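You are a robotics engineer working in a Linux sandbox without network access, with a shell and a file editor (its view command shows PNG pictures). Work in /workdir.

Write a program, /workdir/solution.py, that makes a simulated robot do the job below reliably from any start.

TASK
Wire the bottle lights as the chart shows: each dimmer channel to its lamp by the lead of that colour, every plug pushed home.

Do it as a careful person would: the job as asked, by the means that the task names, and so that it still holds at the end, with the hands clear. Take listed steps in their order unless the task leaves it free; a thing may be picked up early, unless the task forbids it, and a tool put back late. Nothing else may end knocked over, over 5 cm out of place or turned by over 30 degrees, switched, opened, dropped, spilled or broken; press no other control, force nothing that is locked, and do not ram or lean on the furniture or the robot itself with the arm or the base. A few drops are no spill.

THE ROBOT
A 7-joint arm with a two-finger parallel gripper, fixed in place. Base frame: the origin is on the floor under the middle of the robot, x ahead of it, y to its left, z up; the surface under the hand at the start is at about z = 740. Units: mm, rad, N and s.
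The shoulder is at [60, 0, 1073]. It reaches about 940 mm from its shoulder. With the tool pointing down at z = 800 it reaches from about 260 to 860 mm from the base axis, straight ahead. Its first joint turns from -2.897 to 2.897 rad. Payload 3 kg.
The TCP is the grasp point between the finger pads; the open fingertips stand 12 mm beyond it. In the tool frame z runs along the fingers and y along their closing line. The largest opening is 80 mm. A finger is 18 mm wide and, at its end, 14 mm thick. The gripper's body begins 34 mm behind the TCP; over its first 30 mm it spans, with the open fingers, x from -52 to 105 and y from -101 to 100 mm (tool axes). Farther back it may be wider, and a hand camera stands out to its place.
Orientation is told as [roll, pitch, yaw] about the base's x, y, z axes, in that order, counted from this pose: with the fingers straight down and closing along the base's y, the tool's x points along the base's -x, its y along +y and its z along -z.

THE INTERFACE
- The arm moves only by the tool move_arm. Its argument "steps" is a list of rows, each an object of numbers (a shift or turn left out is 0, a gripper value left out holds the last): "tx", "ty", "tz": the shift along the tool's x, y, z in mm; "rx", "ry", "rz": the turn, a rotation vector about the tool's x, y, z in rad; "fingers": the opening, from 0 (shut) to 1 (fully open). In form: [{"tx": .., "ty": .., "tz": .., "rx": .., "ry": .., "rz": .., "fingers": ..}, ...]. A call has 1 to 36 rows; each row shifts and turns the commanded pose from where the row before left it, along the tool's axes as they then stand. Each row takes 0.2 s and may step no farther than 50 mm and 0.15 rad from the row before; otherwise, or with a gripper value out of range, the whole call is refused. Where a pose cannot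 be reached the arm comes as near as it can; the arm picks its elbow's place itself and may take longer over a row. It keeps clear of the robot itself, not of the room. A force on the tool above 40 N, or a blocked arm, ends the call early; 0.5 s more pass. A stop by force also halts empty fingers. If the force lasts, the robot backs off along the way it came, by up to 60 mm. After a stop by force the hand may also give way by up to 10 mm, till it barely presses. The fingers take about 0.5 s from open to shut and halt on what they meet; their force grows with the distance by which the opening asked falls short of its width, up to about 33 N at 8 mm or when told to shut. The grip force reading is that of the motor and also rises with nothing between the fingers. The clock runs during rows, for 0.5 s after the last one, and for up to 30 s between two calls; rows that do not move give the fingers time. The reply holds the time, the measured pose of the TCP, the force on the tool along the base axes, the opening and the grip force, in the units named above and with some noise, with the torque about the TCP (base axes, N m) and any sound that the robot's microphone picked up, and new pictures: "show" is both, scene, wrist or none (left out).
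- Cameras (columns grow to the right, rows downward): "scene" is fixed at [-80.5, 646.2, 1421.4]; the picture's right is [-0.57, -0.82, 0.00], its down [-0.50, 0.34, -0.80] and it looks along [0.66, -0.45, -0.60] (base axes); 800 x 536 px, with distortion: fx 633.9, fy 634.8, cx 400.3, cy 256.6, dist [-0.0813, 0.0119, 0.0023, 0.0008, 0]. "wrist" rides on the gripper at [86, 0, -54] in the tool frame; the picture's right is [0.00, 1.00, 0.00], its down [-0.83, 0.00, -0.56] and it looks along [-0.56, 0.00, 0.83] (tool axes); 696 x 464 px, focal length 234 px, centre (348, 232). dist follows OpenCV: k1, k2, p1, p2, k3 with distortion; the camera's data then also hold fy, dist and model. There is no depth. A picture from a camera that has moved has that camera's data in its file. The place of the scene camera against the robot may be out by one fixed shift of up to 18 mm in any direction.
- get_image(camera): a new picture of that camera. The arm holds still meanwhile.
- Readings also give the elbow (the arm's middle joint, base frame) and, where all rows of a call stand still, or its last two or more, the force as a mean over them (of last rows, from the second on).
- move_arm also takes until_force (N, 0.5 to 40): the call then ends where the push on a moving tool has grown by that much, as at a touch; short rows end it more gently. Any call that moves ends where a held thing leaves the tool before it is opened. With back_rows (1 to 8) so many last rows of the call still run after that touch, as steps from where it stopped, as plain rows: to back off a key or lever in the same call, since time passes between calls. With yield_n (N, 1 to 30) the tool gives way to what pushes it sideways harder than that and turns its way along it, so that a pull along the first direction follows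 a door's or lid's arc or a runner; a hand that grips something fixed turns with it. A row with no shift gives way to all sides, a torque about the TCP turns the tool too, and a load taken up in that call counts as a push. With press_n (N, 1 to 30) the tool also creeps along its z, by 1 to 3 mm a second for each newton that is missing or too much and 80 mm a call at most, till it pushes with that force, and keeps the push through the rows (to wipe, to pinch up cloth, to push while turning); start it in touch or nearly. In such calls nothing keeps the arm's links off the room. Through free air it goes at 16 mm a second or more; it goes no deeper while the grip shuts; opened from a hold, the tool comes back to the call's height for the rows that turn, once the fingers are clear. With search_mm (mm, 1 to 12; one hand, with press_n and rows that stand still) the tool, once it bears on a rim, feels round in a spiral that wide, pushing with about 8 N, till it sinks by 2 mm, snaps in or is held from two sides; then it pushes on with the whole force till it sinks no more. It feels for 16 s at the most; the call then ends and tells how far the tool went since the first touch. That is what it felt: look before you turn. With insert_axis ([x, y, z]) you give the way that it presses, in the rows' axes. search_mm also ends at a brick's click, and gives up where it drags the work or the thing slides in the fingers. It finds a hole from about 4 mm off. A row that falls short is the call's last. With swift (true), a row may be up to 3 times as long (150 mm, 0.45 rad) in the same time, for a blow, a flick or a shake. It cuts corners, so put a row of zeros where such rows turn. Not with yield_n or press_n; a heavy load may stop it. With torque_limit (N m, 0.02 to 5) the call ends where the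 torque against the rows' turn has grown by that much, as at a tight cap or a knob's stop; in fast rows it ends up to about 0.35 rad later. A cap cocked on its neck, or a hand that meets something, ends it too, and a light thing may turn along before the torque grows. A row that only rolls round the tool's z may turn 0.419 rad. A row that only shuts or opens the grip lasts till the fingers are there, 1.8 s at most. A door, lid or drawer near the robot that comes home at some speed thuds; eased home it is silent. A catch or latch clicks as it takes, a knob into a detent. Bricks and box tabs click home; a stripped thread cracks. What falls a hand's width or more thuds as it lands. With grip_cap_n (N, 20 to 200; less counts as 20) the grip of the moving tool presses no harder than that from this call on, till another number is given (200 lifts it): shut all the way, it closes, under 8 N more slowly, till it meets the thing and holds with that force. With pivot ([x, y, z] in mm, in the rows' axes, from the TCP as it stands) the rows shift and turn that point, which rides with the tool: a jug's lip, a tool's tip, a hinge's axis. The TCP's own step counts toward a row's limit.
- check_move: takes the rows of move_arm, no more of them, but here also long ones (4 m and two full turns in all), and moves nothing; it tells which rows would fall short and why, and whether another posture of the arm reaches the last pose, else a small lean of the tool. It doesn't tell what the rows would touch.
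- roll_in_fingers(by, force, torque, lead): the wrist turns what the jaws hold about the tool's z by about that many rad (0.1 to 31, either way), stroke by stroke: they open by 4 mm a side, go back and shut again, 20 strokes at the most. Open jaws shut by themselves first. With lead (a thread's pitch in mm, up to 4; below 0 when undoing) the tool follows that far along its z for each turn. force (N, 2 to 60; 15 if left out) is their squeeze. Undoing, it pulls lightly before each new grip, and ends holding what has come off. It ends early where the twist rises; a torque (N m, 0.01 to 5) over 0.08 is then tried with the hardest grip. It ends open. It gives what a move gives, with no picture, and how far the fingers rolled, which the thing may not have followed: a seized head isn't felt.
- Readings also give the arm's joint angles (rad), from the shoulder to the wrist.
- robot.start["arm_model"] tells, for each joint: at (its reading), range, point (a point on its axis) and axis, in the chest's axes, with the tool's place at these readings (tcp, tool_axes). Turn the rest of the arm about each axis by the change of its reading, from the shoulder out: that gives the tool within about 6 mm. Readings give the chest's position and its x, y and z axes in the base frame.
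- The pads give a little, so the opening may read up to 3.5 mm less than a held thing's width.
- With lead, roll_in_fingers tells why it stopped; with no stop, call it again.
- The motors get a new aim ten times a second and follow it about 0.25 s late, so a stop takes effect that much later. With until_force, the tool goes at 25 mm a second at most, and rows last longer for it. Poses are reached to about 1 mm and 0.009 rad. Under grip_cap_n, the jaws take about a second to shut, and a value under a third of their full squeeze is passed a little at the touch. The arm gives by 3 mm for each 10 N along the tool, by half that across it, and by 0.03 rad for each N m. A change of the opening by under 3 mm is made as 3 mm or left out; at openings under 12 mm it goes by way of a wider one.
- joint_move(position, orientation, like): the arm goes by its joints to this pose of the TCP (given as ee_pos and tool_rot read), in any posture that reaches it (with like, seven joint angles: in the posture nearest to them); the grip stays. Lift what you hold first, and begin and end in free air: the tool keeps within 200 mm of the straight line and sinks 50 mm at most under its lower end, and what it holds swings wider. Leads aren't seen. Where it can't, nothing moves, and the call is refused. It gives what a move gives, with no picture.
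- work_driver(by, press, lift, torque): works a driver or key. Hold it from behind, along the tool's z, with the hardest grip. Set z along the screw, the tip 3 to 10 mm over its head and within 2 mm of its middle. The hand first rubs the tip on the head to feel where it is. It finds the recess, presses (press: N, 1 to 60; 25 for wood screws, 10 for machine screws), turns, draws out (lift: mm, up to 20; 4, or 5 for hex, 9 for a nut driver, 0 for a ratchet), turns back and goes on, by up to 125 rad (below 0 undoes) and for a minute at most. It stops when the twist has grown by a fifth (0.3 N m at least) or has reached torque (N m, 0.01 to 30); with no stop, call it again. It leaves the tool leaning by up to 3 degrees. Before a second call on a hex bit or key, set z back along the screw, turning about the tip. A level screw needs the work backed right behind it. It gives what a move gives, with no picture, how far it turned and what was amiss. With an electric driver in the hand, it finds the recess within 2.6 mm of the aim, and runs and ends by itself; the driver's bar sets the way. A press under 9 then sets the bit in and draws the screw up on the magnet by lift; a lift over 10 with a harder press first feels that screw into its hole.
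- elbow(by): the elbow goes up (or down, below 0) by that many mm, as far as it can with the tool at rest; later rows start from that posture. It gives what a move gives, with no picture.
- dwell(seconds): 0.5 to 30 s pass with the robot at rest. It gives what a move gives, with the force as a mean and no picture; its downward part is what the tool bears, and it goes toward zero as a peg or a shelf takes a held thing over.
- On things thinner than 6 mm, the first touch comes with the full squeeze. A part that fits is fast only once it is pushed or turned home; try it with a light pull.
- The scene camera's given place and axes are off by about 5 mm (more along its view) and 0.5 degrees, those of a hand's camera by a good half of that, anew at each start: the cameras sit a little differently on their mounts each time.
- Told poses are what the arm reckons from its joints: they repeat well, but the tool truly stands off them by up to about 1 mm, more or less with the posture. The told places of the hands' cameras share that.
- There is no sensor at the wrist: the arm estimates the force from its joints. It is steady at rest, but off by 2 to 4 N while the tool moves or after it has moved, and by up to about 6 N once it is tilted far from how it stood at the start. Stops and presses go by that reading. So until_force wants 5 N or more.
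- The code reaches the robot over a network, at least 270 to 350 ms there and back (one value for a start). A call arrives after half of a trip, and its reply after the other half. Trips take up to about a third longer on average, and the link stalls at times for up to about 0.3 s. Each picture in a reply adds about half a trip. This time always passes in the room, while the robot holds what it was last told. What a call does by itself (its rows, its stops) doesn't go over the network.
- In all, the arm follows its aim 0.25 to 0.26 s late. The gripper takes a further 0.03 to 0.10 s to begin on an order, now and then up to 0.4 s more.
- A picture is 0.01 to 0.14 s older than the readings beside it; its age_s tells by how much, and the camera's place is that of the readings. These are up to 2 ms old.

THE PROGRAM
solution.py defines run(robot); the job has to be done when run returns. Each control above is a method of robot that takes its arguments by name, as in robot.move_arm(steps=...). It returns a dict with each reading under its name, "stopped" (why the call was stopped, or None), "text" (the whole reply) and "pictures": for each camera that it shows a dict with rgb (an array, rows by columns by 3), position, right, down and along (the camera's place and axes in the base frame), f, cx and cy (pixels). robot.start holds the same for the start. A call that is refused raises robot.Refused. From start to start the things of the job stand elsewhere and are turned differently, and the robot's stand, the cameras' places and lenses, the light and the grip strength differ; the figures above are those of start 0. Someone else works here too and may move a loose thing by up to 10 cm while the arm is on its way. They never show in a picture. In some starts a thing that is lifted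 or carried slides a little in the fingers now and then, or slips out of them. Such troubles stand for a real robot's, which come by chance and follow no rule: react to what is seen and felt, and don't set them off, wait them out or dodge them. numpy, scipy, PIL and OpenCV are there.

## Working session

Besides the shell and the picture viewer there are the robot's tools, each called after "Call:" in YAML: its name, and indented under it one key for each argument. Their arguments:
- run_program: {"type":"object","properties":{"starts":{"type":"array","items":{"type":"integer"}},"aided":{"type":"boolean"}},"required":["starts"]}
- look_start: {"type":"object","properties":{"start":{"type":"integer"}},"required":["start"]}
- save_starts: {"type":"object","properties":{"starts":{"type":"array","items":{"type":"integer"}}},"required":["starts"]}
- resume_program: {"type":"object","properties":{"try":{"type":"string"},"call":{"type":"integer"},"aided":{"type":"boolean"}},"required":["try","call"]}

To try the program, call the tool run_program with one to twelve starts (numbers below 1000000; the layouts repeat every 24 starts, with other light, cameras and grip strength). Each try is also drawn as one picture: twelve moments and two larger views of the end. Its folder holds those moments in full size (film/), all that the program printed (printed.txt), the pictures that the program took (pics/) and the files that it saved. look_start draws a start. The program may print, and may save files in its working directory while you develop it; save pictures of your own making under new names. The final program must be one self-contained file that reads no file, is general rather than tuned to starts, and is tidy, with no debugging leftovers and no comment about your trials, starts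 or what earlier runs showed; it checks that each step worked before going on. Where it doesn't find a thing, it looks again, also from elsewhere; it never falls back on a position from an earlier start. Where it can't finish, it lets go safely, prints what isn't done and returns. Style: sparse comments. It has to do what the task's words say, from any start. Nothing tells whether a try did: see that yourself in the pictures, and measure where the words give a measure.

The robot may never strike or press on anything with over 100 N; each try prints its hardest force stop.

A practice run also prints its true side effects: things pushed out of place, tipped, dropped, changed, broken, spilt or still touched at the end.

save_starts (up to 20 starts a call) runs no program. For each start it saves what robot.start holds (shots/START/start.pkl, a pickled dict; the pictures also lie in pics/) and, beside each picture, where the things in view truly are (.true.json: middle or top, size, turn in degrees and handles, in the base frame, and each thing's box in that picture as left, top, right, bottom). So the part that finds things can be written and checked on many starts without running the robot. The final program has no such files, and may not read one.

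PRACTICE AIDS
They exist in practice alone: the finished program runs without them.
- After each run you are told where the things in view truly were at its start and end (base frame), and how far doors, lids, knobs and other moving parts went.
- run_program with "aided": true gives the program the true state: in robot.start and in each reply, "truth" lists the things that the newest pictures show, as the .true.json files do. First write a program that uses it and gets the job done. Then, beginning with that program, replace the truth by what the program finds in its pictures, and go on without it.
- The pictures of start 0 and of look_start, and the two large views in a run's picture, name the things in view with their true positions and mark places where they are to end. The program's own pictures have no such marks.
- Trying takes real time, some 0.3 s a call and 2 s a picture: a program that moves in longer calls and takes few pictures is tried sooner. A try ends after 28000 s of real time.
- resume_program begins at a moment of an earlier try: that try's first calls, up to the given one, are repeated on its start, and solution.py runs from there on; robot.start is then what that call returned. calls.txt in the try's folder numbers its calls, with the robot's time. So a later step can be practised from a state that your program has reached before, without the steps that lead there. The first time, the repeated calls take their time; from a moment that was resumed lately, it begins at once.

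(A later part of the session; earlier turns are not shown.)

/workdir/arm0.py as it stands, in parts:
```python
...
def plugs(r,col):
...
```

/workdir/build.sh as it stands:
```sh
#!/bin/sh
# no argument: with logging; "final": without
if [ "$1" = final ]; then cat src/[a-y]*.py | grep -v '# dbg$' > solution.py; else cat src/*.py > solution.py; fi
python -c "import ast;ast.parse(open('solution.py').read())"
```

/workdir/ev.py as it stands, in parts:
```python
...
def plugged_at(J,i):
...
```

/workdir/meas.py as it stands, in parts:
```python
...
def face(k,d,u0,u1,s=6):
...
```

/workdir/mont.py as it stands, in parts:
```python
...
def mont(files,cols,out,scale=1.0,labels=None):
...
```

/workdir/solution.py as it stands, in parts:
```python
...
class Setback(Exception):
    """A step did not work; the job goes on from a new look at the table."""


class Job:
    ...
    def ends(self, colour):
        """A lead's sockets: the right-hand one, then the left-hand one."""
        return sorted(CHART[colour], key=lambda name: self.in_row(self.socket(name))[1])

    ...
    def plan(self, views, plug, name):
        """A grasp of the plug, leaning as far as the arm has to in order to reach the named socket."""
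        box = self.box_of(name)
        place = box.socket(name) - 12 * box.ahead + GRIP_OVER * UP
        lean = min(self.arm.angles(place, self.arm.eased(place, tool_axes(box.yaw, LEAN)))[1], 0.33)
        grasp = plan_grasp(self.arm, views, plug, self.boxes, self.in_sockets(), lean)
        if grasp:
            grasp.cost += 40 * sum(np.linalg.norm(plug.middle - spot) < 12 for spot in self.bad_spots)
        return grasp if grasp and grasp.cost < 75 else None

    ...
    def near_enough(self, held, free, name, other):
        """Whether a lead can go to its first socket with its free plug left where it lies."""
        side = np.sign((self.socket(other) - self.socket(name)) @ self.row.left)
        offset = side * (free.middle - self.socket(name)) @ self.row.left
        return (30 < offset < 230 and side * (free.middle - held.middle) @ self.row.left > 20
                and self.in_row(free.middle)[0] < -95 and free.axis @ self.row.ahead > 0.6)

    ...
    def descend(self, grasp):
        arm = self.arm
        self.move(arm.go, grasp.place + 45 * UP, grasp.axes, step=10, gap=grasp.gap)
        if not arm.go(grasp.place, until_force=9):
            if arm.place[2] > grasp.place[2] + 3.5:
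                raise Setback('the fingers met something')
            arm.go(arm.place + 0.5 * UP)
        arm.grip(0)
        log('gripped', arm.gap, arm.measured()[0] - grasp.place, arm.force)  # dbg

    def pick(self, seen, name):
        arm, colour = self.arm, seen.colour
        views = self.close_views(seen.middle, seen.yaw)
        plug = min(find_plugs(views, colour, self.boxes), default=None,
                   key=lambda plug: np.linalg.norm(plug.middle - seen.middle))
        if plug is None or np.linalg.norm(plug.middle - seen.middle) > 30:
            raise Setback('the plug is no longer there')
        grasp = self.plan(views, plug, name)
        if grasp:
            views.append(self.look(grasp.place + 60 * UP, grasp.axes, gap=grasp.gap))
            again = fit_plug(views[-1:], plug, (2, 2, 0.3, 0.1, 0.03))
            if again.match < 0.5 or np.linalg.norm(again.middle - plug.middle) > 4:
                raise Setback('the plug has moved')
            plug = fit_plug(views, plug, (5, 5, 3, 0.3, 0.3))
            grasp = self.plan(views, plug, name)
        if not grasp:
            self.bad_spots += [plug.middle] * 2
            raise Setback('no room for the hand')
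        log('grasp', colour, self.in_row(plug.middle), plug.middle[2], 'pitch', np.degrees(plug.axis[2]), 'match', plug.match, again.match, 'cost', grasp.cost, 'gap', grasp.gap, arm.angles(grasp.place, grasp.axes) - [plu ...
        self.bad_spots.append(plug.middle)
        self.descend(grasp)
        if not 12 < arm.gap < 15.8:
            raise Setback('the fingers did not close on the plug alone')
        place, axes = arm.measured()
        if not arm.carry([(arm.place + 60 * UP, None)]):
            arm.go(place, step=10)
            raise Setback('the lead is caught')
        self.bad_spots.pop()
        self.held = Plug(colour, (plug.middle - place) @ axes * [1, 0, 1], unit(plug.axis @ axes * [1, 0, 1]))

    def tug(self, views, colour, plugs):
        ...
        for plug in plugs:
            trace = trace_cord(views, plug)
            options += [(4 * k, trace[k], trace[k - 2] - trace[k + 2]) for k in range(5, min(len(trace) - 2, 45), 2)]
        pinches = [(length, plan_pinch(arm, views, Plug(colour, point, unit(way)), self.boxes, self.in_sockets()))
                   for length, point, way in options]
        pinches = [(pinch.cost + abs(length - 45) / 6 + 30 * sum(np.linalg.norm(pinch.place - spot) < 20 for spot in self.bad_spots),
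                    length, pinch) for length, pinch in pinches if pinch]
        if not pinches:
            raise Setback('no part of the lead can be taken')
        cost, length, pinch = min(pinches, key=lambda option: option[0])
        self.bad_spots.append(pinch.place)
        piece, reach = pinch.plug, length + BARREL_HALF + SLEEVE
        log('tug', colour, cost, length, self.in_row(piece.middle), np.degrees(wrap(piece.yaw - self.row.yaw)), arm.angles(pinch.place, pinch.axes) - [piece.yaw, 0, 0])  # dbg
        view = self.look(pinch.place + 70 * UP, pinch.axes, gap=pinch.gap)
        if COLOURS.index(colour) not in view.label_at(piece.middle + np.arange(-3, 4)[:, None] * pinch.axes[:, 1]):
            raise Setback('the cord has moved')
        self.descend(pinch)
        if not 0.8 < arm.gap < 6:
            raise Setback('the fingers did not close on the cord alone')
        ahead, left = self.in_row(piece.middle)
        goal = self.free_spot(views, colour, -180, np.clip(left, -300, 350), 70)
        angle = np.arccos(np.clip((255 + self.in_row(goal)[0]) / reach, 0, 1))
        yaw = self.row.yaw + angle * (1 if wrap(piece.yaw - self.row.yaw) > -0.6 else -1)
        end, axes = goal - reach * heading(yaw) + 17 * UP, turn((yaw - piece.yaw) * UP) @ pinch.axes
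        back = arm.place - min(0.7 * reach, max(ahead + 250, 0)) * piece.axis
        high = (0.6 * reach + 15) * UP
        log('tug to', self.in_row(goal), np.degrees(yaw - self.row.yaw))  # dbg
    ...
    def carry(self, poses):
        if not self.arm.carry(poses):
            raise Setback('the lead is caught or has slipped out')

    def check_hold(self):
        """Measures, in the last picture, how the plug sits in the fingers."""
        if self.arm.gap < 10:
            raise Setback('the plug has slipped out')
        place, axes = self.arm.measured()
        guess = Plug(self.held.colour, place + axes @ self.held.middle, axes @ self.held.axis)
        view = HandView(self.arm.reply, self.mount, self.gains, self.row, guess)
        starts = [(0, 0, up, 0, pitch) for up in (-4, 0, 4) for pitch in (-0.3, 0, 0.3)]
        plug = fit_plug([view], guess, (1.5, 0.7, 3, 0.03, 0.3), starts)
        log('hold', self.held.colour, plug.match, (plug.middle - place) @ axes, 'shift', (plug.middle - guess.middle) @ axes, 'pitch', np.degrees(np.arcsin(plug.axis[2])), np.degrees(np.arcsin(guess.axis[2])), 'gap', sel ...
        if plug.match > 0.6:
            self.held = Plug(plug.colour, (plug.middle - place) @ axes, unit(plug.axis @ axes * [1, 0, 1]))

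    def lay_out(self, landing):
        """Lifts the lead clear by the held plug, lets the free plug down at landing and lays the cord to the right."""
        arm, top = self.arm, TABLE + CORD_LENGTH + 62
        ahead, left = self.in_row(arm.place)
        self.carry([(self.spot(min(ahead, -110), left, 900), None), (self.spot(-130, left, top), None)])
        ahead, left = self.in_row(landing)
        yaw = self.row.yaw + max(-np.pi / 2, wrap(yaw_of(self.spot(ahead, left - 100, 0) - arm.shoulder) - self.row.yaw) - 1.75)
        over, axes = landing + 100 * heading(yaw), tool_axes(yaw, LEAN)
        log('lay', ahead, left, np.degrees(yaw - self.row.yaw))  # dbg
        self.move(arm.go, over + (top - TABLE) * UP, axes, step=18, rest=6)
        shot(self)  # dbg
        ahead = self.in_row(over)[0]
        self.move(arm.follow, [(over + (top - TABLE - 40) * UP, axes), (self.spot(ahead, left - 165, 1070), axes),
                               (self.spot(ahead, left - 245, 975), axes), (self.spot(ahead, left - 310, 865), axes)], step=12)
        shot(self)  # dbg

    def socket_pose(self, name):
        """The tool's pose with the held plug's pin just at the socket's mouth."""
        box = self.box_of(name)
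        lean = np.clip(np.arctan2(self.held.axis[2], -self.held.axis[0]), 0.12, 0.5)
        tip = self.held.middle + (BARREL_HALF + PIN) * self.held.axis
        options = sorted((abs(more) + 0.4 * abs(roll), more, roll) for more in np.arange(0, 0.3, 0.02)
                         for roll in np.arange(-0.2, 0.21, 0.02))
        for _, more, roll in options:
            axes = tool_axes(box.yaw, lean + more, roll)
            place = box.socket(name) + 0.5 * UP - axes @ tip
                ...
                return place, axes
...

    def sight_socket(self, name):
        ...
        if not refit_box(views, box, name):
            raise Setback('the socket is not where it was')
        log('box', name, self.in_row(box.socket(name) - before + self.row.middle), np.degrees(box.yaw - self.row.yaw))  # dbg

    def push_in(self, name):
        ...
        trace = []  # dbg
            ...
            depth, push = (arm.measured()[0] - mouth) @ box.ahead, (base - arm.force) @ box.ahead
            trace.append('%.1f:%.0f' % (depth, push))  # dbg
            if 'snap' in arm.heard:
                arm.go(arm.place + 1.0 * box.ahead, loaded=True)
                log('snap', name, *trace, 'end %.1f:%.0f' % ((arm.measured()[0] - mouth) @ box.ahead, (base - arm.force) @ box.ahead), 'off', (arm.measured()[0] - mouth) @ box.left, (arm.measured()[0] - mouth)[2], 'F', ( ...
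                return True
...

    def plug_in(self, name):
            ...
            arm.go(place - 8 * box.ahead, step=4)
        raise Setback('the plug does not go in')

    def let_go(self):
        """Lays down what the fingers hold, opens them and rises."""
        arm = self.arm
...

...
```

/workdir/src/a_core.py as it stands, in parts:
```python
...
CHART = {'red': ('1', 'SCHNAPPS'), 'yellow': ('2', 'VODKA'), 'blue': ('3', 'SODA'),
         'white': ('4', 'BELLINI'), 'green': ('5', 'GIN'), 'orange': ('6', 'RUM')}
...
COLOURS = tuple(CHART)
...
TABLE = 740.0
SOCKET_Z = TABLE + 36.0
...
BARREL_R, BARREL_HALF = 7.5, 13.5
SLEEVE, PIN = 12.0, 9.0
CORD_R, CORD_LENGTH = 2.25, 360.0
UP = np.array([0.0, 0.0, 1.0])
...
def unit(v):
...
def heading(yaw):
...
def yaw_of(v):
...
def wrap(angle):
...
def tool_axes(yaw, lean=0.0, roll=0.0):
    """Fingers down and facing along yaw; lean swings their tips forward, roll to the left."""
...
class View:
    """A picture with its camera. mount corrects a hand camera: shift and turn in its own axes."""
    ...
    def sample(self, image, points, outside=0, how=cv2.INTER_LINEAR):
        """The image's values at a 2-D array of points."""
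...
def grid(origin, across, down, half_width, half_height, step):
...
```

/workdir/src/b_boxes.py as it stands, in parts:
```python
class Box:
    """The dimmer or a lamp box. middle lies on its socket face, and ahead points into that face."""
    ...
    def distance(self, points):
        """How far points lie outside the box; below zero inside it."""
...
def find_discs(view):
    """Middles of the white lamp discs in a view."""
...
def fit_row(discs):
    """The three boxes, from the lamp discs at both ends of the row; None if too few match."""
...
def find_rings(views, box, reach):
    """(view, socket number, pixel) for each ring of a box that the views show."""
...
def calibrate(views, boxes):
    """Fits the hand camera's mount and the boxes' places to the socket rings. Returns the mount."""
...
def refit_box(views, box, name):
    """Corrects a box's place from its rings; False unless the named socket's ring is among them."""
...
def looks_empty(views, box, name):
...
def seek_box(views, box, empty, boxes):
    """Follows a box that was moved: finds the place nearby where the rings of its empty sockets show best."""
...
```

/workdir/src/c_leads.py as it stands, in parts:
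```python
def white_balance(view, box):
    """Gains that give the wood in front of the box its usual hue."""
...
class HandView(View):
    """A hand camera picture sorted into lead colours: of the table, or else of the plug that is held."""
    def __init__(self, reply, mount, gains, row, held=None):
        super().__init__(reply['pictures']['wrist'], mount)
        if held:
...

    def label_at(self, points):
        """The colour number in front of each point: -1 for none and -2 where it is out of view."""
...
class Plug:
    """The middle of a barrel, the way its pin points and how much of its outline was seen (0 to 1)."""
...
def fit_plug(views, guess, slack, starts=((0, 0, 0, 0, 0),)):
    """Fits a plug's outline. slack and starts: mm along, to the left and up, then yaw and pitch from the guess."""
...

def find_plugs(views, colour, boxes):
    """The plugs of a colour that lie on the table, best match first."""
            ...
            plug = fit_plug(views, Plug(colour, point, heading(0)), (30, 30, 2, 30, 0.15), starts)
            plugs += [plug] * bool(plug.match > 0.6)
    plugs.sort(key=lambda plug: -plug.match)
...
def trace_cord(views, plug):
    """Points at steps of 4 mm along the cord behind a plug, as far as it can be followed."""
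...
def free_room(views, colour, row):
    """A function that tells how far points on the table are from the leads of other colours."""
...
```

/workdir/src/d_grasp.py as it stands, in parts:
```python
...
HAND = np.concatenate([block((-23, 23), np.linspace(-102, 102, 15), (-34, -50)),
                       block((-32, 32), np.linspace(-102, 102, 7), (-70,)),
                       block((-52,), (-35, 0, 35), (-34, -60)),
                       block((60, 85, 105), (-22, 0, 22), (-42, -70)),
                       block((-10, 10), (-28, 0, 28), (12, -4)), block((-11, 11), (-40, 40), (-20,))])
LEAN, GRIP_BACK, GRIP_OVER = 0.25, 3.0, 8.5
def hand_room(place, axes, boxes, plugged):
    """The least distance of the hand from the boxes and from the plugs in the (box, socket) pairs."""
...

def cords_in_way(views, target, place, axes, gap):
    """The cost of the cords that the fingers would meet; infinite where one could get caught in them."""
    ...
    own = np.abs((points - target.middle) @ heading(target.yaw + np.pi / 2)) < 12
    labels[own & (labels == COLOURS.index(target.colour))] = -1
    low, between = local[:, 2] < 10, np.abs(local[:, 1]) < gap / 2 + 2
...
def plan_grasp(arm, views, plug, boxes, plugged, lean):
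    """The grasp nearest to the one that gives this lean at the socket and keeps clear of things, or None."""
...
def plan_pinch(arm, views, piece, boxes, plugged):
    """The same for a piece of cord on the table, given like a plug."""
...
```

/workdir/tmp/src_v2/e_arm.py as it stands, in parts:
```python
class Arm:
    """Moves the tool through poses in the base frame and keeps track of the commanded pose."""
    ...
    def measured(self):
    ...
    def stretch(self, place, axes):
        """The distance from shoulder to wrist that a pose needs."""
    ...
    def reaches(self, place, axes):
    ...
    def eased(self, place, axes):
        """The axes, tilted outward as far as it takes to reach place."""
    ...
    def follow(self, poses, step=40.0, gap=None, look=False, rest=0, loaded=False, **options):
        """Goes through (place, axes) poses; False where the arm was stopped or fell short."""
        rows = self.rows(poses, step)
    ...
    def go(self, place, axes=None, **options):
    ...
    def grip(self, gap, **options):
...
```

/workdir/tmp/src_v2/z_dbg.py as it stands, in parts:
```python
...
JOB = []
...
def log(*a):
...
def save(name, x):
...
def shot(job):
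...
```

```bash
cd /workdir && cat > src/f_job.py <<'EOF'


class Setback(Exception):
    """A step did not work; the job goes on from a new look at the table."""


class Job:
    """Places on the table are told as (ahead, left): from the middle of the dimmer's socket face."""
    ROUNDS, TRIES = 48, 9

    def __init__(self, robot):
        self.robot, self.arm = robot, Arm(robot)
        self.mount = self.gains = self.boxes = self.row = self.held = None
        self.views, self.bad_spots, self.shoved = [], [], {}
        self.plugged = {colour: [] for colour in COLOURS}
        self.tries = dict.fromkeys(COLOURS, 0)

    def box_of(self, name):
        return next(box for box in self.boxes if name in box.names)

    def socket(self, name):
        return self.box_of(name).socket(name)

    def in_sockets(self):
        return [(self.box_of(name), name) for names in self.plugged.values() for name in names]

    def spot(self, ahead, left, z):
        return self.row.middle + ahead * self.row.ahead + left * self.row.left + (z - SOCKET_Z) * UP

    def in_row(self, point):
        return (point - self.row.middle) @ self.row.ahead, (point - self.row.middle) @ self.row.left

    def ends(self, colour):
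        """A lead's sockets: the right-hand one, then the left-hand one."""
        return sorted(CHART[colour], key=lambda name: self.in_row(self.socket(name))[1])

    def move(self, how, *pose, **options):
        if not how(*pose, **options):
            raise Setback('the arm was stopped or fell short')

    def carry(self, poses):
        if not self.arm.carry(poses):
            raise Setback('the lead is caught or has slipped out')

    def picture(self, place, axes, gap):
        self.move(self.arm.travel, place, axes, look=True, gap=gap)
        return View(self.arm.reply['pictures']['wrist'])

    def look(self, place, axes, **options):
        self.move(self.arm.travel, place, axes, look=True, **options)
        return HandView(self.arm.reply, self.mount, self.gains, self.row)

    def find_row(self):
        """The boxes' rough places, from the first pictures or else by looking round."""
        discs = [disc for picture in self.robot.start['pictures'].values() for disc in find_discs(View(picture))]
        for yaw in (0, 0.6, -0.6, 1.2, -1.2):
            if fit_row(discs):
                break
            discs += find_discs(self.picture(450 * heading(yaw) + 1060 * UP, tool_axes(yaw, 0.1), 0))
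        self.boxes = fit_row(discs)
        if not self.boxes:
            raise Setback('the boxes were not found')
        self.row = self.boxes[1]

    def find_boxes(self):
        """Measures the boxes' places and the hand camera's mount."""
        self.find_row()
        stations = ((-100, 0, 850, 0, 0.1, 0), (-100, 90, 850, -0.6, 0.1, 0), (-110, 200, 840, 0, 0.4, 0),
                    (-100, -90, 850, 0.6, 0.1, 0), (-110, -200, 840, 0, 0.3, -0.3), (-70, 0, 810, 0, 0.3, 0))
        for aside in (0, 25, -25):
            overview = self.picture(self.spot(-150, 3 * aside, 1010), tool_axes(self.row.yaw, -0.1), 0)
            self.boxes = fit_row(find_discs(overview)) or self.boxes
            self.row = Box(1, self.boxes[1].middle, self.boxes[1].yaw)
            self.gains = white_balance(overview, self.row)
            views = [self.picture(self.spot(ahead, left + aside, z), tool_axes(self.row.yaw + yaw, lean, roll), 80)
                     for ahead, left, z, yaw, lean, roll in stations]
            for box in self.boxes:
                if len(find_rings(views, box, 14.0)) < 3:
                    seek_box(views, box, box.names, self.boxes)
            self.mount = calibrate(views, self.boxes)
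            if self.mount is not None:
                self.row = Box(1, self.boxes[1].middle, self.boxes[1].yaw)
                log('row', self.row.middle, self.row.yaw, self.mount[:3], self.mount[3:] * 1000)  # dbg
                save('cal', (self.mount, self.gains, [(b.middle, b.yaw) for b in self.boxes]))  # dbg
                return
        raise Setback('the sockets were not found')

    def survey(self, elsewhere):
        """Looks over the table, follows boxes that have moved and forgets plugs that have come out."""
        stations = ([(-130, -370), (-170, -180), (-100, 0), (-170, 180), (-130, 370)] if elsewhere else
                    [(-130, -270), (-80, -90), (-130, 90), (-80, 270)])
        self.views = [self.look(self.spot(ahead, left, 935), tool_axes(self.row.yaw, -0.15), gap=30)
                      for ahead, left in stations[::1 if self.in_row(self.arm.place)[1] < 0 else -1]]
        for box in self.boxes:
            empty = [name for name in box.names if (box, name) not in self.in_sockets()]
            if not all(looks_empty(self.views, box, name) for name in empty):
                before = box.middle  # dbg
                seek_box(self.views, box, empty, self.boxes)
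                log('SEEK', box.names, box.middle - before)  # dbg
        for names in self.plugged.values():
            if any(looks_empty(self.views, self.box_of(name), name) for name in names): log('CAME OUT', names)  # dbg
            names[:] = [name for name in names if not looks_empty(self.views, self.box_of(name), name)]

    def arc(self, colour):
        """Roughly where a lead's cord lies once both of its plugs are home."""
        right, left = (self.socket(name) for name in self.ends(colour))
        bulge = np.interp(np.linalg.norm(left - right), (190, 280), (165, 115))
        angles = np.linspace(0, np.pi, 60)[:, None]
        return (right + left + np.cos(angles) * (left - right)) / 2 - np.sin(angles) ** 0.7 * bulge * self.row.ahead

    def off_arc(self, colour, points):
        return np.linalg.norm((points[..., None, :] - self.arc(colour))[..., :2], axis=-1).min(-1)

    def crowding(self, colour):
        """A function that tells how hard a plug of this colour would be to take at points on the table."""
        room = free_room(self.views, colour, self.row)
        done = [other for other, names in self.plugged.items() if len(names) == 2]

        def cost(points):
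            ahead, left = self.in_row(points)
            return (np.maximum(42 - room(points), 0) + np.maximum(np.abs(left) - 380, 0)
                    + 1.5 * np.maximum(np.abs(ahead + 180) - 50, 0)
                    + sum(np.maximum(48 - self.off_arc(other, points), 0) for other in done))
        return cost

    def open_spot(self, colour, ahead, left, leeway):
        """The spot near this one where a plug would lie freest."""
        middle = self.spot(ahead, left, TABLE)
        points = grid(middle, self.row.left, self.row.ahead, leeway, 30, 5).reshape(-1, 3)
        return points[(self.crowding(colour)(points) + ((points - middle) ** 2).sum(1) / 250).argmin()]

    def next_colour(self, loose):
        """A lead that is half done, or else the first in the order that buries the fewest loose plugs."""
        todo = [colour for colour in COLOURS if len(self.plugged[colour]) < 2 and self.tries[colour] < self.TRIES]
        ready = [colour for colour in todo if self.tries[colour] // 3 == min(self.tries[c] // 3 for c in todo)]
        begun = [colour for colour in ready if self.plugged[colour]]
        if begun or not ready:
            return next(iter(begun), None)

        def buried(plug, colour):
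            (_, low), (_, high) = (self.in_row(self.socket(name)) for name in self.ends(colour))
            behind = low < self.in_row(plug.middle)[1] < high
            return max(np.clip((50 - self.off_arc(colour, plug.middle)) / 25, 0, 1), 0.3 * behind)

        burial = {(plug, colour): buried(plug, colour) for plugs in loose.values() for plug in plugs
                  for colour in COLOURS}
        done = tuple(colour for colour in COLOURS if len(self.plugged[colour]) == 2)

        def cost(order):
            covers = [[max((burial[plug, other] for other in done + order[:k]), default=0) for plug in loose[colour]]
                      for k, colour in enumerate(order)]
            return sum(min(cover) + 0.2 * max(cover) for cover in covers if cover)

        return min((order for order in itertools.permutations(todo) if order[0] in ready), key=cost)[0]

    def plan(self, views, plug, name):
        """A grasp of the plug, leaning as far as the arm has to in order to reach the named socket."""
        box = self.box_of(name)
        place = box.socket(name) - 12 * box.ahead + GRIP_OVER * UP
        lean = min(self.arm.angles(place, self.arm.eased(place, tool_axes(box.yaw, LEAN)))[1], 0.33)
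        grasp = plan_grasp(self.arm, views, plug, self.boxes, self.in_sockets(), lean)
        if grasp:
            grasp.cost += 40 * self.failures_near(plug.middle)
        return grasp if grasp and grasp.cost < 75 else None

    def failures_near(self, point):
        return sum(np.linalg.norm(point - spot) < 14 for spot in self.bad_spots)

    def near_enough(self, held, free, name, other):
        """Whether a lead can go to its first socket with its free plug left where it lies."""
        side = np.sign((self.socket(other) - self.socket(name)) @ self.row.left)
        offset = side * (free.middle - self.socket(name)) @ self.row.left
        return (30 < offset < 230 and side * (free.middle - held.middle) @ self.row.left > 20
                and self.in_row(free.middle)[0] < -95 and free.axis @ self.row.ahead > 0.6)

    def advance(self, colour, plugs):
        """Gets one more plug of a lead home, or else drags one to where it can be taken."""
        right, left = self.ends(colour)
        moves = []
        for plug, (name, other) in itertools.product(plugs, ((right, left), (left, right))):
            grasp = name not in self.plugged[colour] and self.plan(self.views, plug, name)
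            free = next((p for p in plugs if p is not plug), None)
            if grasp and (self.plugged[colour] or free and self.near_enough(plug, free, name, other)
                          and self.plan(self.views, free, other)):
                moves.append((grasp.cost, plug, name, False))
            elif grasp and name == right:
                moves.append((grasp.cost + 15, plug, name, True))
        if not moves:
            self.tries[colour] += 1
            return self.tug(colour, plugs)
        cost, plug, name, afresh = min(moves, key=lambda move: move[0])
        log('move', colour, name, cost, afresh)  # dbg
        self.pick(plug, name)
        if afresh:
            self.lay_out(self.open_spot(colour, -200, self.in_row(self.socket(name))[1] + 215, 45))
        self.plug_in(name)

    def close_views(self, point, yaw):
        yaw = self.row.yaw + np.clip(wrap(yaw - self.row.yaw), -0.9, 0.9)
        return [self.look(np.array([*point[:2], 850]) + ahead * heading(yaw) + left * heading(yaw + np.pi / 2),
                          tool_axes(yaw, 0.05), gap=30) for ahead, left in ((0, 45), (40, -45))]

    def descend(self, grasp):
        arm = self.arm
        self.move(arm.go, grasp.place + 45 * UP, grasp.axes, step=10, gap=grasp.gap)
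        if not (arm.go(grasp.place + 5 * UP, until_force=9) and arm.go(grasp.place, step=1.3, until_force=9)):
            if arm.place[2] > grasp.place[2] + 3.5:
                raise Setback('the fingers met something')
            arm.go(arm.place + 0.5 * UP)
        arm.grip(0)
        log('gripped', arm.gap, arm.measured()[0] - grasp.place, arm.force)  # dbg

    def pick(self, seen, name):
        arm, colour = self.arm, seen.colour
        views = self.close_views(seen.middle, seen.yaw)
        plug = min(find_plugs(views, colour, self.boxes), default=None,
                   key=lambda plug: np.linalg.norm(plug.middle - seen.middle))
        if plug is None or np.linalg.norm(plug.middle - seen.middle) > 30:
            self.bad_spots.append(seen.middle)
            raise Setback('the plug is no longer there')
        grasp = self.plan(views, plug, name)
        if grasp:
            views.append(self.look(grasp.place + 60 * UP, grasp.axes, gap=grasp.gap))
            again = fit_plug(views[-1:], plug, (2, 2, 0.3, 0.1, 0.03))
            if again.match < 0.5 or np.linalg.norm(again.middle - plug.middle) > 4:
                self.bad_spots.append(seen.middle)
                raise Setback('the plug has moved')
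            plug = fit_plug(views, plug, (5, 5, 3, 0.3, 0.3))
            grasp = self.plan(views, plug, name)
        if not grasp:
            self.bad_spots += [seen.middle] * 2
            raise Setback('no room for the hand')
        log('grasp', colour, self.in_row(plug.middle), plug.middle[2], 'pitch', np.degrees(plug.axis[2]), 'match', plug.match, again.match, 'cost', grasp.cost, 'gap', grasp.gap, arm.angles(grasp.place, grasp.axes) - [plug.yaw, 0, 0])  # dbg
        self.bad_spots.append(plug.middle)
        self.descend(grasp)
        if not 12 < arm.gap < 15.8:
            raise Setback('the fingers did not close on the plug alone')
        place, axes = arm.measured()
        if not arm.carry([(arm.place + 60 * UP, None)]):
            arm.go(place + 2 * UP, until_force=9)
            raise Setback('the lead is caught')
        self.bad_spots.pop()
        self.held = Plug(colour, (plug.middle - place) @ axes * [1, 0, 1], unit(plug.axis @ axes * [1, 0, 1]))

    def traces(self, colour, plugs):
        """The cord behind each loose plug. With no plug in sight: from a socket, and straight on where it is lost."""
        if plugs:
            return [trace_cord(self.views, plug) for plug in plugs]
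        traces = []
        for name in self.plugged[colour]:
            ahead = self.box_of(name).ahead
            trace = trace_cord(self.views, Plug(colour, self.socket(name) - BARREL_HALF * ahead, ahead))
            if len(trace) > 5:
                onward = np.arange(1, CORD_LENGTH / 4 - len(trace))[:, None] * (trace[-1] - trace[-4]) / 3
                traces.append(np.concatenate([trace, trace[-1] + onward])[::-1])
        return traces

    def drags(self, colour, trace, crowding):
        """(cost, pinch, shift) for the straight drags that could bring the plug at a trace's start into the open."""
        shifts = np.array([far * heading(self.row.yaw + k * np.pi / 8) for far in (40, 70, 110, 160) for k in range(16)])
        for k in range(6, min(len(trace) - 2, 52), 3):
            piece = Plug(colour, trace[k], unit(trace[k - 2] - trace[k + 2]))
            pinch = plan_pinch(self.arm, self.views, piece, self.boxes, self.in_sockets())
            if not pinch:
                continue
            plug, ends = trace[0] + (BARREL_HALF + SLEEVE) * unit(trace[0] - trace[1]), trace[k] + shifts
            trailing = ends + np.linalg.norm(plug - trace[k]) * unit(plug - ends)
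            stiff = np.interp(4 * k, (25, 110), (0.7, 0.1))
            costs = (stiff * crowding(plug + shifts) + (1 - stiff) * crowding(trailing) + pinch.cost + 0.3 * k
                     + 0.04 * np.linalg.norm(shifts, axis=1) + 0.08 * np.maximum(-shifts @ self.row.ahead, 0)
                     + 0.08 * np.maximum(shifts @ piece.axis, 0) + 25 * self.failures_near(piece.middle))
            allowed = (np.abs(self.in_row(ends)[0] + 180) < 85) & (np.linalg.norm(trailing - plug, axis=1) > 20)
            for name in self.plugged[colour]:
                allowed &= np.linalg.norm(ends - self.socket(name), axis=1) < CORD_LENGTH - 4 * k - 20
            yield from ((cost, pinch, shift) for cost, shift in zip(costs[allowed], shifts[allowed]))

    def way_is_free(self, pinch, shift):
        places = [pinch.place + part * shift for part in (0.33, 0.67, 1)]
        return all(self.arm.reaches(place, pinch.axes)
                   and hand_room(place, pinch.axes, self.boxes, self.in_sockets()) > 8
                   and cords_in_way(self.views, pinch.plug, place, pinch.axes, 6, True) < np.inf for place in places)

    def tug(self, colour, plugs):
        """Pinches the cord behind a plug that cannot be taken, and drags that plug into the open."""
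        arm, crowding = self.arm, self.crowding(colour)
        options = sorted((drag for trace in self.traces(colour, plugs) for drag in self.drags(colour, trace, crowding)),
                         key=lambda drag: drag[0])
        cost, pinch, shift = next((drag for drag in options[:300] if self.way_is_free(*drag[1:])), (0, None, None))
        if not pinch:
            raise Setback('no part of the lead can be taken')
        piece = pinch.plug
        self.bad_spots.append(piece.middle)
        log('tug', colour, cost, self.in_row(piece.middle), np.degrees(wrap(piece.yaw - self.row.yaw)), 'to', self.in_row(piece.middle + shift), arm.angles(pinch.place, pinch.axes) - [piece.yaw, 0, 0])  # dbg
        view = self.look(pinch.place + 70 * UP, pinch.axes, gap=pinch.gap)
        if COLOURS.index(colour) not in view.label_at(piece.middle + np.arange(-3, 4)[:, None] * pinch.axes[:, 1]):
            raise Setback('the cord has moved')
        self.descend(pinch)
        if not 0.8 < arm.gap < 6:
            raise Setback('the fingers did not close on the cord alone')
        start = arm.place
        self.carry([(start + 14 * UP, None), (start + shift + 14 * UP, None), (start + shift + 8 * UP, None)])
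        self.let_go()

    def check_hold(self):
        """Measures, in the last picture, how the plug sits in the fingers."""
        if self.arm.gap < 10:
            raise Setback('the plug has slipped out')
        place, axes = self.arm.measured()
        guess = Plug(self.held.colour, place + axes @ self.held.middle, axes @ self.held.axis)
        view = HandView(self.arm.reply, self.mount, self.gains, self.row, guess)
        starts = [(along, 0, up, 0, pitch) for along in (0, -5, 5) for up in (-4, 0, 4) for pitch in (-0.3, 0, 0.3)]
        plug = fit_plug([view], guess, (1.5, 0.7, 3, 0.03, 0.3), starts)
        log('hold', self.held.colour, plug.match, (plug.middle - place) @ axes, 'shift', (plug.middle - guess.middle) @ axes, 'pitch', np.degrees(np.arcsin(plug.axis[2])), np.degrees(np.arcsin(guess.axis[2])), 'gap', self.arm.gap)  # dbg
        if plug.match > 0.6:
            self.held = Plug(plug.colour, (plug.middle - place) @ axes, unit(plug.axis @ axes * [1, 0, 1]))

    def lay_out(self, landing):
        """Lifts the lead clear by the held plug, lets the free plug down at landing and lays the cord to the right."""
        arm, top = self.arm, TABLE + CORD_LENGTH + 62
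        ahead, left = self.in_row(arm.place)
        self.carry([(self.spot(min(ahead, -110), left, 900), None), (self.spot(-130, left, top), None)])
        outward = wrap(yaw_of(landing - 43 * self.row.left - arm.shoulder) - self.row.yaw)
        yaw = self.row.yaw + max(-np.pi / 2, outward - 1.75)
        ahead, left = self.in_row(landing + 43 * heading(yaw) - 12 * self.row.ahead)
        log('lay', *self.in_row(landing), np.degrees(yaw - self.row.yaw))  # dbg
        way = [(self.spot(ahead, left - aside, z), tool_axes(yaw, LEAN))
               for aside, z in ((0, top), (0, top - 40), (65, 1070), (145, 975), (210, 865))]
        self.move(arm.follow, way[:1], step=18, rest=6)
        self.move(arm.follow, way[1:], step=12)

    def socket_pose(self, name):
        """The tool's pose with the held plug's pin just at the socket's mouth."""
        box = self.box_of(name)
        level = np.arctan2(self.held.axis[2], -self.held.axis[0])
        tip = self.held.middle + (BARREL_HALF + PIN) * self.held.axis
        options = sorted((abs(more) + 0.4 * abs(roll), more, roll) for more in np.arange(-10, 13) * 0.02
                         for roll in np.arange(-10, 11) * 0.02 if level + more < 0.56)
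        for _, more, roll in options:
            axes = tool_axes(box.yaw, level + more, roll)
            place = box.socket(name) + 0.5 * UP - axes @ tip
            home = place + (PIN + 6) * box.ahead
            if self.arm.reaches(home, axes) and box.distance(home + HAND[HAND[:, 2] < -30] @ axes.T).min() > 3:
                return place, axes
        raise Setback('the plug sits too crooked in the fingers to reach its socket')

    def sight_socket(self, name):
        """Measures the socket's place from two poses, first on the side where the held cord does not hide it."""
        arm, box = self.arm, self.box_of(name)
        axes = self.socket_pose(name)[1]
        for side in (1, -1) if name == self.ends(self.held.colour)[0] else (-1, 1):
            far, near = (box.socket(name) - axes @ [x, -24 * side, z] for x, z in ((-55, 80), (-20, 62)))
            if arm.place[2] < arm.SAFE_Z:
                self.carry([(np.array([*arm.place[:2], arm.SAFE_Z]), None)])
            self.carry([(far, axes)])
            views = [self.look(place, axes, step=15) for place in (far, near)]
            before = box.socket(name)  # dbg
            if refit_box(views, box, name):
                log('box', name, self.in_row(box.socket(name) - before + self.row.middle), np.degrees(box.yaw - self.row.yaw))  # dbg
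                return
        raise Setback('the socket is not where it was')

    def push_in(self, name):
        """Pushes in short steps; True once the plug is heard to snap home."""
        arm, box = self.arm, self.box_of(name)
        mouth, base = self.socket_pose(name)[0], arm.force
        trace = []  # dbg
        for _ in range(22):
            moved = arm.go(arm.place + 1.5 * box.ahead, loaded=True)
            depth, push = (arm.measured()[0] - mouth) @ box.ahead, (base - arm.force) @ box.ahead
            trace.append('%.1f:%.0f' % (depth, push))  # dbg
            if 'snap' in arm.heard:
                arm.go(arm.place + 1.0 * box.ahead, loaded=True)
                log('snap', name, *trace, 'end %.1f:%.0f' % ((arm.measured()[0] - mouth) @ box.ahead, (base - arm.force) @ box.ahead), 'off', (arm.measured()[0] - mouth) @ box.left, (arm.measured()[0] - mouth)[2], 'F', (arm.force - base) @ box.left, (arm.force - base)[2])  # dbg
                return True
            if not moved or push > (30 if depth > -1 else 10) or depth > PIN + 4.5:
                break
        log('nosnap', name, *trace)  # dbg
        return False

    def plug_in(self, name):
        arm, box = self.arm, self.box_of(name)
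        self.sight_socket(name)
        for left, up in ((0, 0), (0, 0), (0, -1.5), (0, 1.5), (1.5, 0), (-1.5, 0)):
            if self.shoved.get(box, 0) > 36:
                raise Setback('the box must not be pushed any farther')
            place, axes = self.socket_pose(name)
            self.move(arm.go, place - 14 * box.ahead + 25 * UP, axes, step=12)
            self.move(arm.go, place - 12 * box.ahead, axes, until_force=10, look=True)
            self.check_hold()
            place, axes = self.socket_pose(name)
            place = place - 3 * box.ahead + left * box.left + up * UP
            self.move(arm.go, place, axes, step=4)
            self.move(arm.go, arm.place + 0.7 * (place - arm.measured()[0]))
            log('aim', name, arm.angles(place, axes) - [box.yaw, 0, 0], arm.stretch(place, axes), arm.measured()[0] - place)  # dbg
            if self.push_in(name):
                arm.go(arm.measured()[0])
                arm.grip(22)
                self.plugged[self.held.colour].append(name)
                self.held = None
                return self.move(arm.go, arm.place + 30 * UP, step=8)
            arm.go(place - 8 * box.ahead, step=4)
            before = box.socket(name)
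            self.sight_socket(name)
            self.shoved[box] = self.shoved.get(box, 0) + (box.socket(name) - before) @ box.ahead
        raise Setback('the plug does not go in')

    def let_go(self):
        """Lays down what the fingers hold, opens them and rises."""
        arm = self.arm
        if self.held and arm.gap > 10:
            colour, left = self.held.colour, self.in_row(arm.place)[1]
            for name in self.plugged[colour]:
                left += np.clip(self.in_row(self.socket(name))[1] - left, -110, 110)
            spot = self.open_spot(colour, -170, left, 40)
            height = max(arm.place[2], arm.SAFE_Z)
            arm.carry([(np.array([*arm.place[:2], height]), None),
                       (np.array([*spot[:2], height]), tool_axes(self.row.yaw, LEAN))])
            arm.go(np.array([*arm.place[:2], TABLE + 22]), until_force=7)
        self.held = None
        arm.grip(min(max(arm.gap + 6, 20), 80))
        arm.carry([(np.array([*arm.place[:2], max(arm.place[2], arm.SAFE_Z)]), None)])

    def work(self):
        self.find_boxes()
        elsewhere = False
        for _ in range(self.ROUNDS):
            colour = None
            try:
                self.survey(elsewhere)
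                loose = {colour: find_plugs(self.views, colour, self.boxes, 0.45 if elsewhere else 0.6)[:2 - len(names)]
                         for colour, names in self.plugged.items()}
                log('survey', {c: [(*np.round(self.in_row(p.middle)).astype(int).tolist(), round(p.middle[2]), round(np.degrees(wrap(p.yaw - self.row.yaw))), round(p.match, 2)) for p in ps] for c, ps in loose.items() if len(self.plugged[c]) < 2}, len(self.views))  # dbg
                colour = self.next_colour(loose)
                if not colour:
                    return
                if not loose[colour] and not elsewhere:
                    raise Setback('the plug is not in sight')
                self.advance(colour, loose[colour])
                elsewhere = False
            except Setback as setback:
                log('SETBACK', colour, setback)  # dbg
                shot(self)  # dbg
                if colour:
                    self.tries[colour] += 1
                elsewhere = not elsewhere
                self.let_go()

    def missing(self):
        return [f'the {colour} lead is not plugged into {name}' for colour, names in CHART.items()
                for name in names if name not in self.plugged[colour]]


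def run(robot):
    job = Job(robot)
    JOB.append(job)  # dbg
    try:
        job.work()
    except (Setback, robot.Refused) as trouble:
        print('Stopped:', trouble)
        job.let_go()
    print('Not done: ' + '; '.join(job.missing()) if job.missing() else 'All twelve plugs are home.')
    print(job.tries)  # dbg
EOF
python - <<'EOF'
p='src/c_leads.py';s=open(p).read()
s=s.replace("def find_plugs(views, colour, boxes):","def find_plugs(views, colour, boxes, least_match=0.6):").replace("bool(plug.match > 0.6)","bool(plug.match > least_match)")
open(p,'w').write(s)
p='src/d_grasp.py';s=open(p).read()
s=s.replace("def cords_in_way(views, target, place, axes, gap):","def cords_in_way(views, target, place, axes, gap, only_others=False):")
s=s.replace("labels[own & (labels == COLOURS.index(target.colour))] = -1","labels[(own | only_others) & (labels == COLOURS.index(target.colour))] = -1")
open(p,'w').write(s)
EOF
sh build.sh
```

```text
(no output)
```

```bash
cd /workdir && python - <<'EOF'
p='src/f_job.py';s=open(p).read()
s=s.replace("""                loose = {colour: find_plugs(self.views, colour, self.boxes, 0.45 if elsewhere else 0.6)[:2 - len(names)]
                         for colour, names in self.plugged.items()}
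""","""                loose = {colour: find_plugs(self.views, colour, self.boxes, 0.5 if elsewhere else 0.6)[:2 - len(names)]
                         for colour, names in self.plugged.items() if len(names) < 2}
""")
s=s.replace("""for c, ps in loose.items() if len(self.plugged[c]) < 2}""","""for c, ps in loose.items()}""")
open(p,'w').write(s)
EOF
sh build.sh; cat t20.py t15.py | head -70; cat > t23.py <<'EOF'
from ev import *
ims=[]
for s in range(24,36):
    J=job(11,s);n=0
    for i,l in enumerate(J.L):
        t=l.split()
        if t[2]!='survey' or i+1>=len(J.L): continue
        nx=J.L[i+1].split()
        k=int(t[1][1:])
        first=k==11
        if not first and not (nx[2]=='tug' or 'part' in nx): continue
        if not first:
            n+=1
            if n>2: continue
        plugged_at(J,i);J.views_=J.views;V=J.views(range(k-4,k));vv=J.views;J.views=V
        t0=time.time()
        loose={c:find_plugs(V,c,J.boxes)[:2-len(ns)] for c,ns in J.plugged.items() if len(ns)<2}
        if first: print(s,'first',J.next_colour(loose),'%.1f'%(time.time()-t0));J.views=vv;continue
        c=nx[3];t0=time.time()
        crowd=J.crowding(c)
        options=sorted((d for tr in J.traces(c,loose[c]) for d in J.drags(c,tr,crowd)),key=lambda d:d[0])
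        d=next((d for d in options[:300] if J.way_is_free(*d[1:])),None)
        can=[bool(J.plan(V,p,n_)) for p in loose[c] for n_ in CHART[c] if n_ not in J.plugged[c]]
        print(s,k,c,len(J.plugged[c]),[np.round(J.in_row(p.middle)) for p in loose[c]],can,len(options),d and ('%.0f'%d[0],np.round(J.in_row(d[1].plug.middle)),np.round(J.in_row(d[1].plug.middle+d[2]))),'%.1fs'%(time.time()-t0))
        if d and not any(can):
            l0=J.in_row(d[1].plug.middle)[1]
            pts=grid(J.spot(-150,l0,745),-J.row.left,-J.row.ahead,230,170,1.0)
            v=min(V,key=lambda v:abs(J.in_row(v.place)[1]-l0))
            im=v.sample(v.rgb,pts)[...,::-1].copy()
            px=lambda p:(int(230-(J.in_row(p)[1]-l0)),int(170-(J.in_row(p)[0]+150)))
            cv2.arrowedLine(im,px(d[1].plug.middle),px(d[1].plug.middle+d[2]),(255,0,255),2)
            ims.append((im,'%d:%d %s'%(s,k,c)))
        J.views=vv
mont([i for i,_ in ims],4,'tmp/m.png',0.9,[l for _,l in ims])
EOF
python t23.py
```

```text
from ev import *
import t7,t15
old={};exec(''.join(open('tmp/src_v2/'+f).read() for f in ('a_core.py','b_boxes.py','c_leads.py')),old)
for nm,G in (('old',old),('new',globals())):
    E=[];M=[];miss=0;t=time.time()
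    for s in range(24,36):
        J=job(11,s);V=J.views(range(8,12))
        T=json.load(open(glob.glob('shots/%d/pics/*scene.true.json'%(s-24))[0]));T=T['things'] if isinstance(T,dict) else T
        for c in COLOURS:
            P=G['find_plugs'](V,c,J.boxes);miss+=2-len(P)
            for p in P:
                tt=[x for x in T if x['name']==c+' plug' and np.linalg.norm(p.middle-x['centre'])<15]
                M.append(p.match)
                if tt: e=p.middle-tt[0]['centre'];E.append([e@p.axis,e@heading(p.yaw+1.57),e[2],(np.degrees(p.yaw)-tt[0]['yaw'])%180-90])
                elif c!='orange' or abs(wrap(p.yaw-J.row.yaw))>1: print('extra',s,c,p.match)
    print(nm,miss,np.mean(E,0),np.std(E,0),np.percentile(M,[0,5,50])*100,time.time()-t)
R=[]
for s in range(24,36):
    for k,rep,m,gains,boxes,g,l in t15.holds(11,s):
        v=HandView(rep,m,gains,boxes[1],g);p=fit_plug([v],g,(1.5, 0.7, 3, 0.03, 0.3),[(0, 0, up, 0, pitch) for up in (-4, 0, 4) for pitch in (-0.3, 0, 0.3)])
        r=[*(p.middle-g.middle)@pose_of(rep)[1],np.degrees(np.arcsin(p.axis[2])-np.arcsin(g.axis[2])),100*p.match];R.append(r)
        if abs(r[3])>6 or abs(r[2])>2 or p.match<.8: print(s,k,g.colour,np.array(r))
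print(np.median(R,0),np.std(R,0))
from t7 import *
globals().update(load())
import re
def holds(run,s):
    d='runs/%03d_start%d'%(run,s)
    m,gains,bs=pickle.load(open(d+'/cal.pkl','rb'));boxes=[Box(i,*b) for i,b in enumerate(bs)]
    F=sorted(glob.glob(d+'/pics/*wrist.png'))
    for l in open(d+'/log.txt'):
        r=re.match(r'\d+ #(\d+) hold (\w+) (\S+) \[(.*?)\] shift \[(.*?)\] pitch (\S+) (\S+)',l)
        if r:
            k=int(r[1]);mid=np.array(r[4].split(),float)-np.array(r[5].split(),float)
            rep=fake(F[k]);place,axes=pose_of(rep);yaw=yaw_of(-axes[:,0]);p=np.radians(float(r[7]))
            yield k,rep,m,gains,boxes,Plug(r[2],place+axes@mid,heading(yaw)*np.cos(p)+UP*np.sin(p)),l
if __name__=='__main__':
  ims=[]
  for s in (24,29,32,25,28):
    for k,rep,m,gains,boxes,g,l in holds(11,s):
        if g.colour!='white' or (s==24 and k>36) or (s==29 and k not in(77,104)): continue
        v=HandView(rep,m,gains,boxes[1],g)
        im=v.rgb[250:400,290:410,::-1].copy();mk=(v.labels[250:400,290:410]==3)
        im=cv2.resize(im,None,fx=2.5,fy=2.5);mk=cv2.resize(mk.astype(np.uint8),None,fx=2.5,fy=2.5,interpolation=0)
        c,_=cv2.findContours(mk,cv2.RETR_LIST,cv2.CHAIN_APPROX_NONE);cv2.drawContours(im,c,-1,(255,0,255),1)
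        ims.append(im);print(s,l[:110].strip(), v.gray[295:360:4,347].astype(int))
  mont(ims[:10],5,'tmp/m.png')
24 first orange 2.4
24 21 white 1 [array([-165.,  175.])] [False] 81 ('11', array([-151.,  115.]), array([-151.,  -45.])) 0.3s
24 26 white 1 [] [] 0 None 0.4s
25 first red 1.9
25 41 red 1 [array([-180.,  351.])] [True] 73 ('27', array([-196.,  227.]), array([-196.,  117.])) 0.4s
25 76 blue 0 [array([-50.,  31.])] [True, True] 462 ('16', array([-99.,  25.]), array([-201.,  -17.])) 0.4s
26 first blue 1.6
26 87 white 1 [array([-199.,  179.])] [True] 278 ('6', array([-209.,  131.]), array([-209.,   61.])) 0.4s
26 92 white 1 [array([-228.,   61.])] [True] 0 None 0.2s
27 first yellow 2.1
27 67 white 1 [array([-177.,  230.])] [True] 0 None 0.3s
27 71 white 1 [] [] 60 ('17', array([-203.,  117.]), array([-203.,  -43.])) 0.4s
28 first yellow 1.4
28 101 white 1 [array([-167.,  176.])] [False] 314 ('8', array([-179.,  128.]), array([-179.,   18.])) 0.4s
29 first red 1.3
29 93 white 1 [array([-171.,  203.])] [True] 272 ('12', array([-192.,  121.]), array([-192.,   11.])) 0.4s
29 114 white 1 [array([-292.,  125.])] [True] 0 None 0.3s
30 first orange 1.3
30 77 blue 0 [array([-68.,  35.])] [True, True] 476 ('11', array([-118.,   36.]), array([-182.,   63.])) 0.4s
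30 112 white 1 [array([-164.,  201.])] [False] 295 ('11', array([-177.,  141.]), array([-177.,  -19.])) 0.4s
31 first blue 1.3
31 71 blue 0 [array([-58.,  48.]), array([-59., 114.])] [False, False, False, False] 1004 ('14', array([-108.,   46.]), array([-185.,  -32.])) 1.1s
31 106 white 1 [array([-169.,  199.])] [False] 292 ('11', array([-180.,  138.]), array([-180.,  -22.])) 0.4s
32 first red 2.0
32 47 red 1 [array([-167.,  344.])] [True] 21 ('46', array([-82., 238.]), array([-144.,   90.])) 0.3s
32 58 red 1 [array([-152.,  286.])] [True] 0 None 0.3s
33 first red 1.6
33 41 orange 1 [array([-162.,  -79.])] [True] 320 ('5', array([-155., -128.]), array([-155., -168.])) 0.3s
33 82 orange 1 [array([-115., -211.])] [True] 233 ('6', array([-160., -191.]), array([-176., -154.])) 0.3s
34 first blue 1.5
34 77 blue 0 [array([-50.,  29.]), array([-58.,  94.])] [True, True, False, False] 1016 ('15', array([-119.,   88.]), array([-197.,   11.])) 0.8s
34 112 white 1 [array([-167.,  192.])] [False] 300 ('8', array([-178.,  144.]), array([-178.,   34.])) 0.4s
35 first blue 1.5
35 41 white 1 [array([-130.,  200.])] [True] 221 ('17', array([-199.,   73.]), array([-199.,  -87.])) 0.4s
35 72 yellow 1 [array([-177.,  150.])] [True] 0 None 0.3s
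```

View /workdir/tmp/m.png

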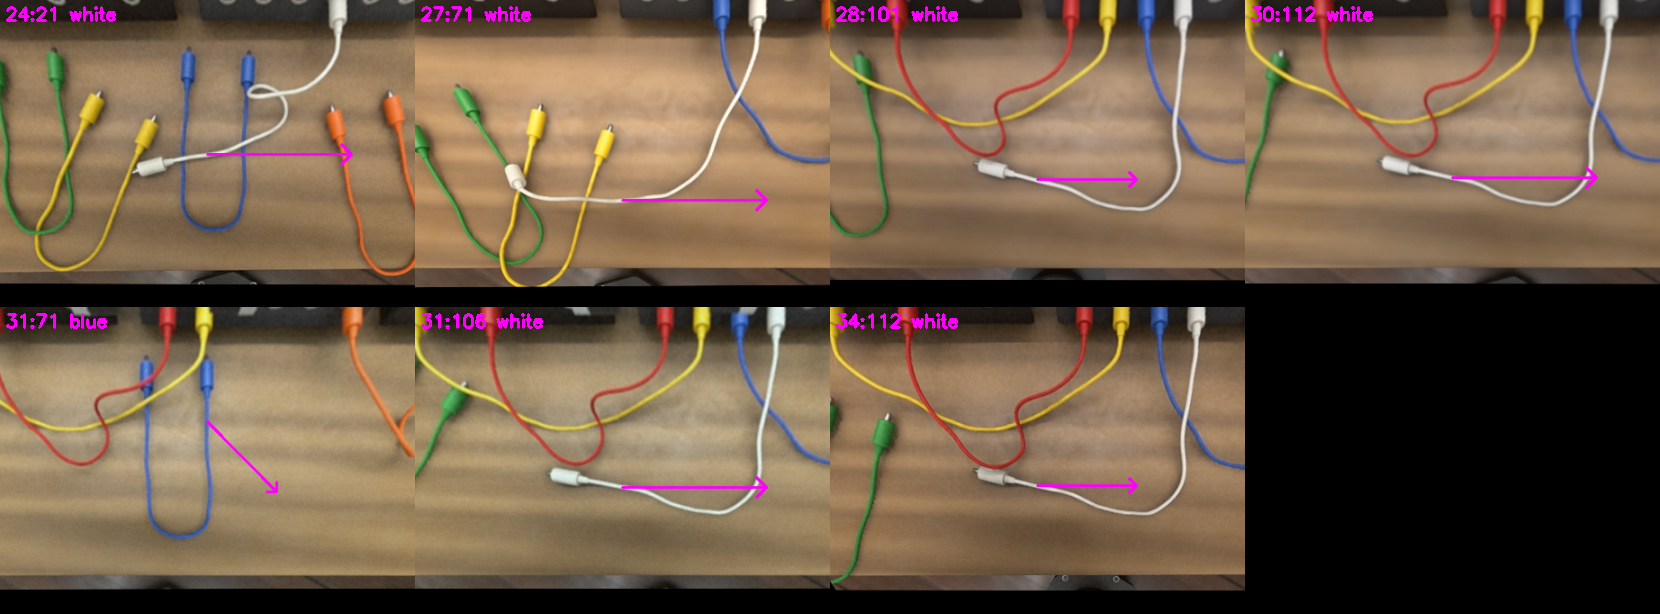

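```bash
cd /workdir && cat > t24.py <<'EOF'
from ev import *
ims=[]
for s,k,c in ((24,26,'white'),(26,92,'white'),(27,67,'white'),(29,114,'white'),(32,58,'red'),(35,72,'yellow')):
    J=job(11,s)
    i=[i for i,l in enumerate(J.L) if l.split()[2]=='survey' and l.split()[1]=='#%d'%k][0]
    plugged_at(J,i);V=J.views(range(k-4,k));J.views=V
    P=find_plugs(V,c,J.boxes)[:1];T=J.traces(c,P)
    l0=J.in_row(P[0].middle)[1] if P else 0
    pts=grid(J.spot(-150,l0,745),-J.row.left,-J.row.ahead,230,170,1.0)
    px=lambda p:(int(230-(J.in_row(p)[1]-l0)),int(170-(J.in_row(p)[0]+150)))
    for v in sorted(V,key=lambda v:abs(J.in_row(v.place)[1]-l0))[:2]:
        im=v.sample(v.rgb,pts)[...,::-1].copy()
        for tr in T:
            for p in tr[::2]: cv2.circle(im,px(p),1,(255,0,255),-1)
        ims.append((im,'%d:%d %s'%(s,k,c)))
    print(s,k,[len(t) for t in T])
mont([i for i,_ in ims],4,'tmp/m.png',0.9,[l for _,l in ims])
EOF
python t24.py
```

```text
24 26 []
26 92 [1]
27 67 [1]
29 114 [1]
32 58 [44]
35 72 [1]
```

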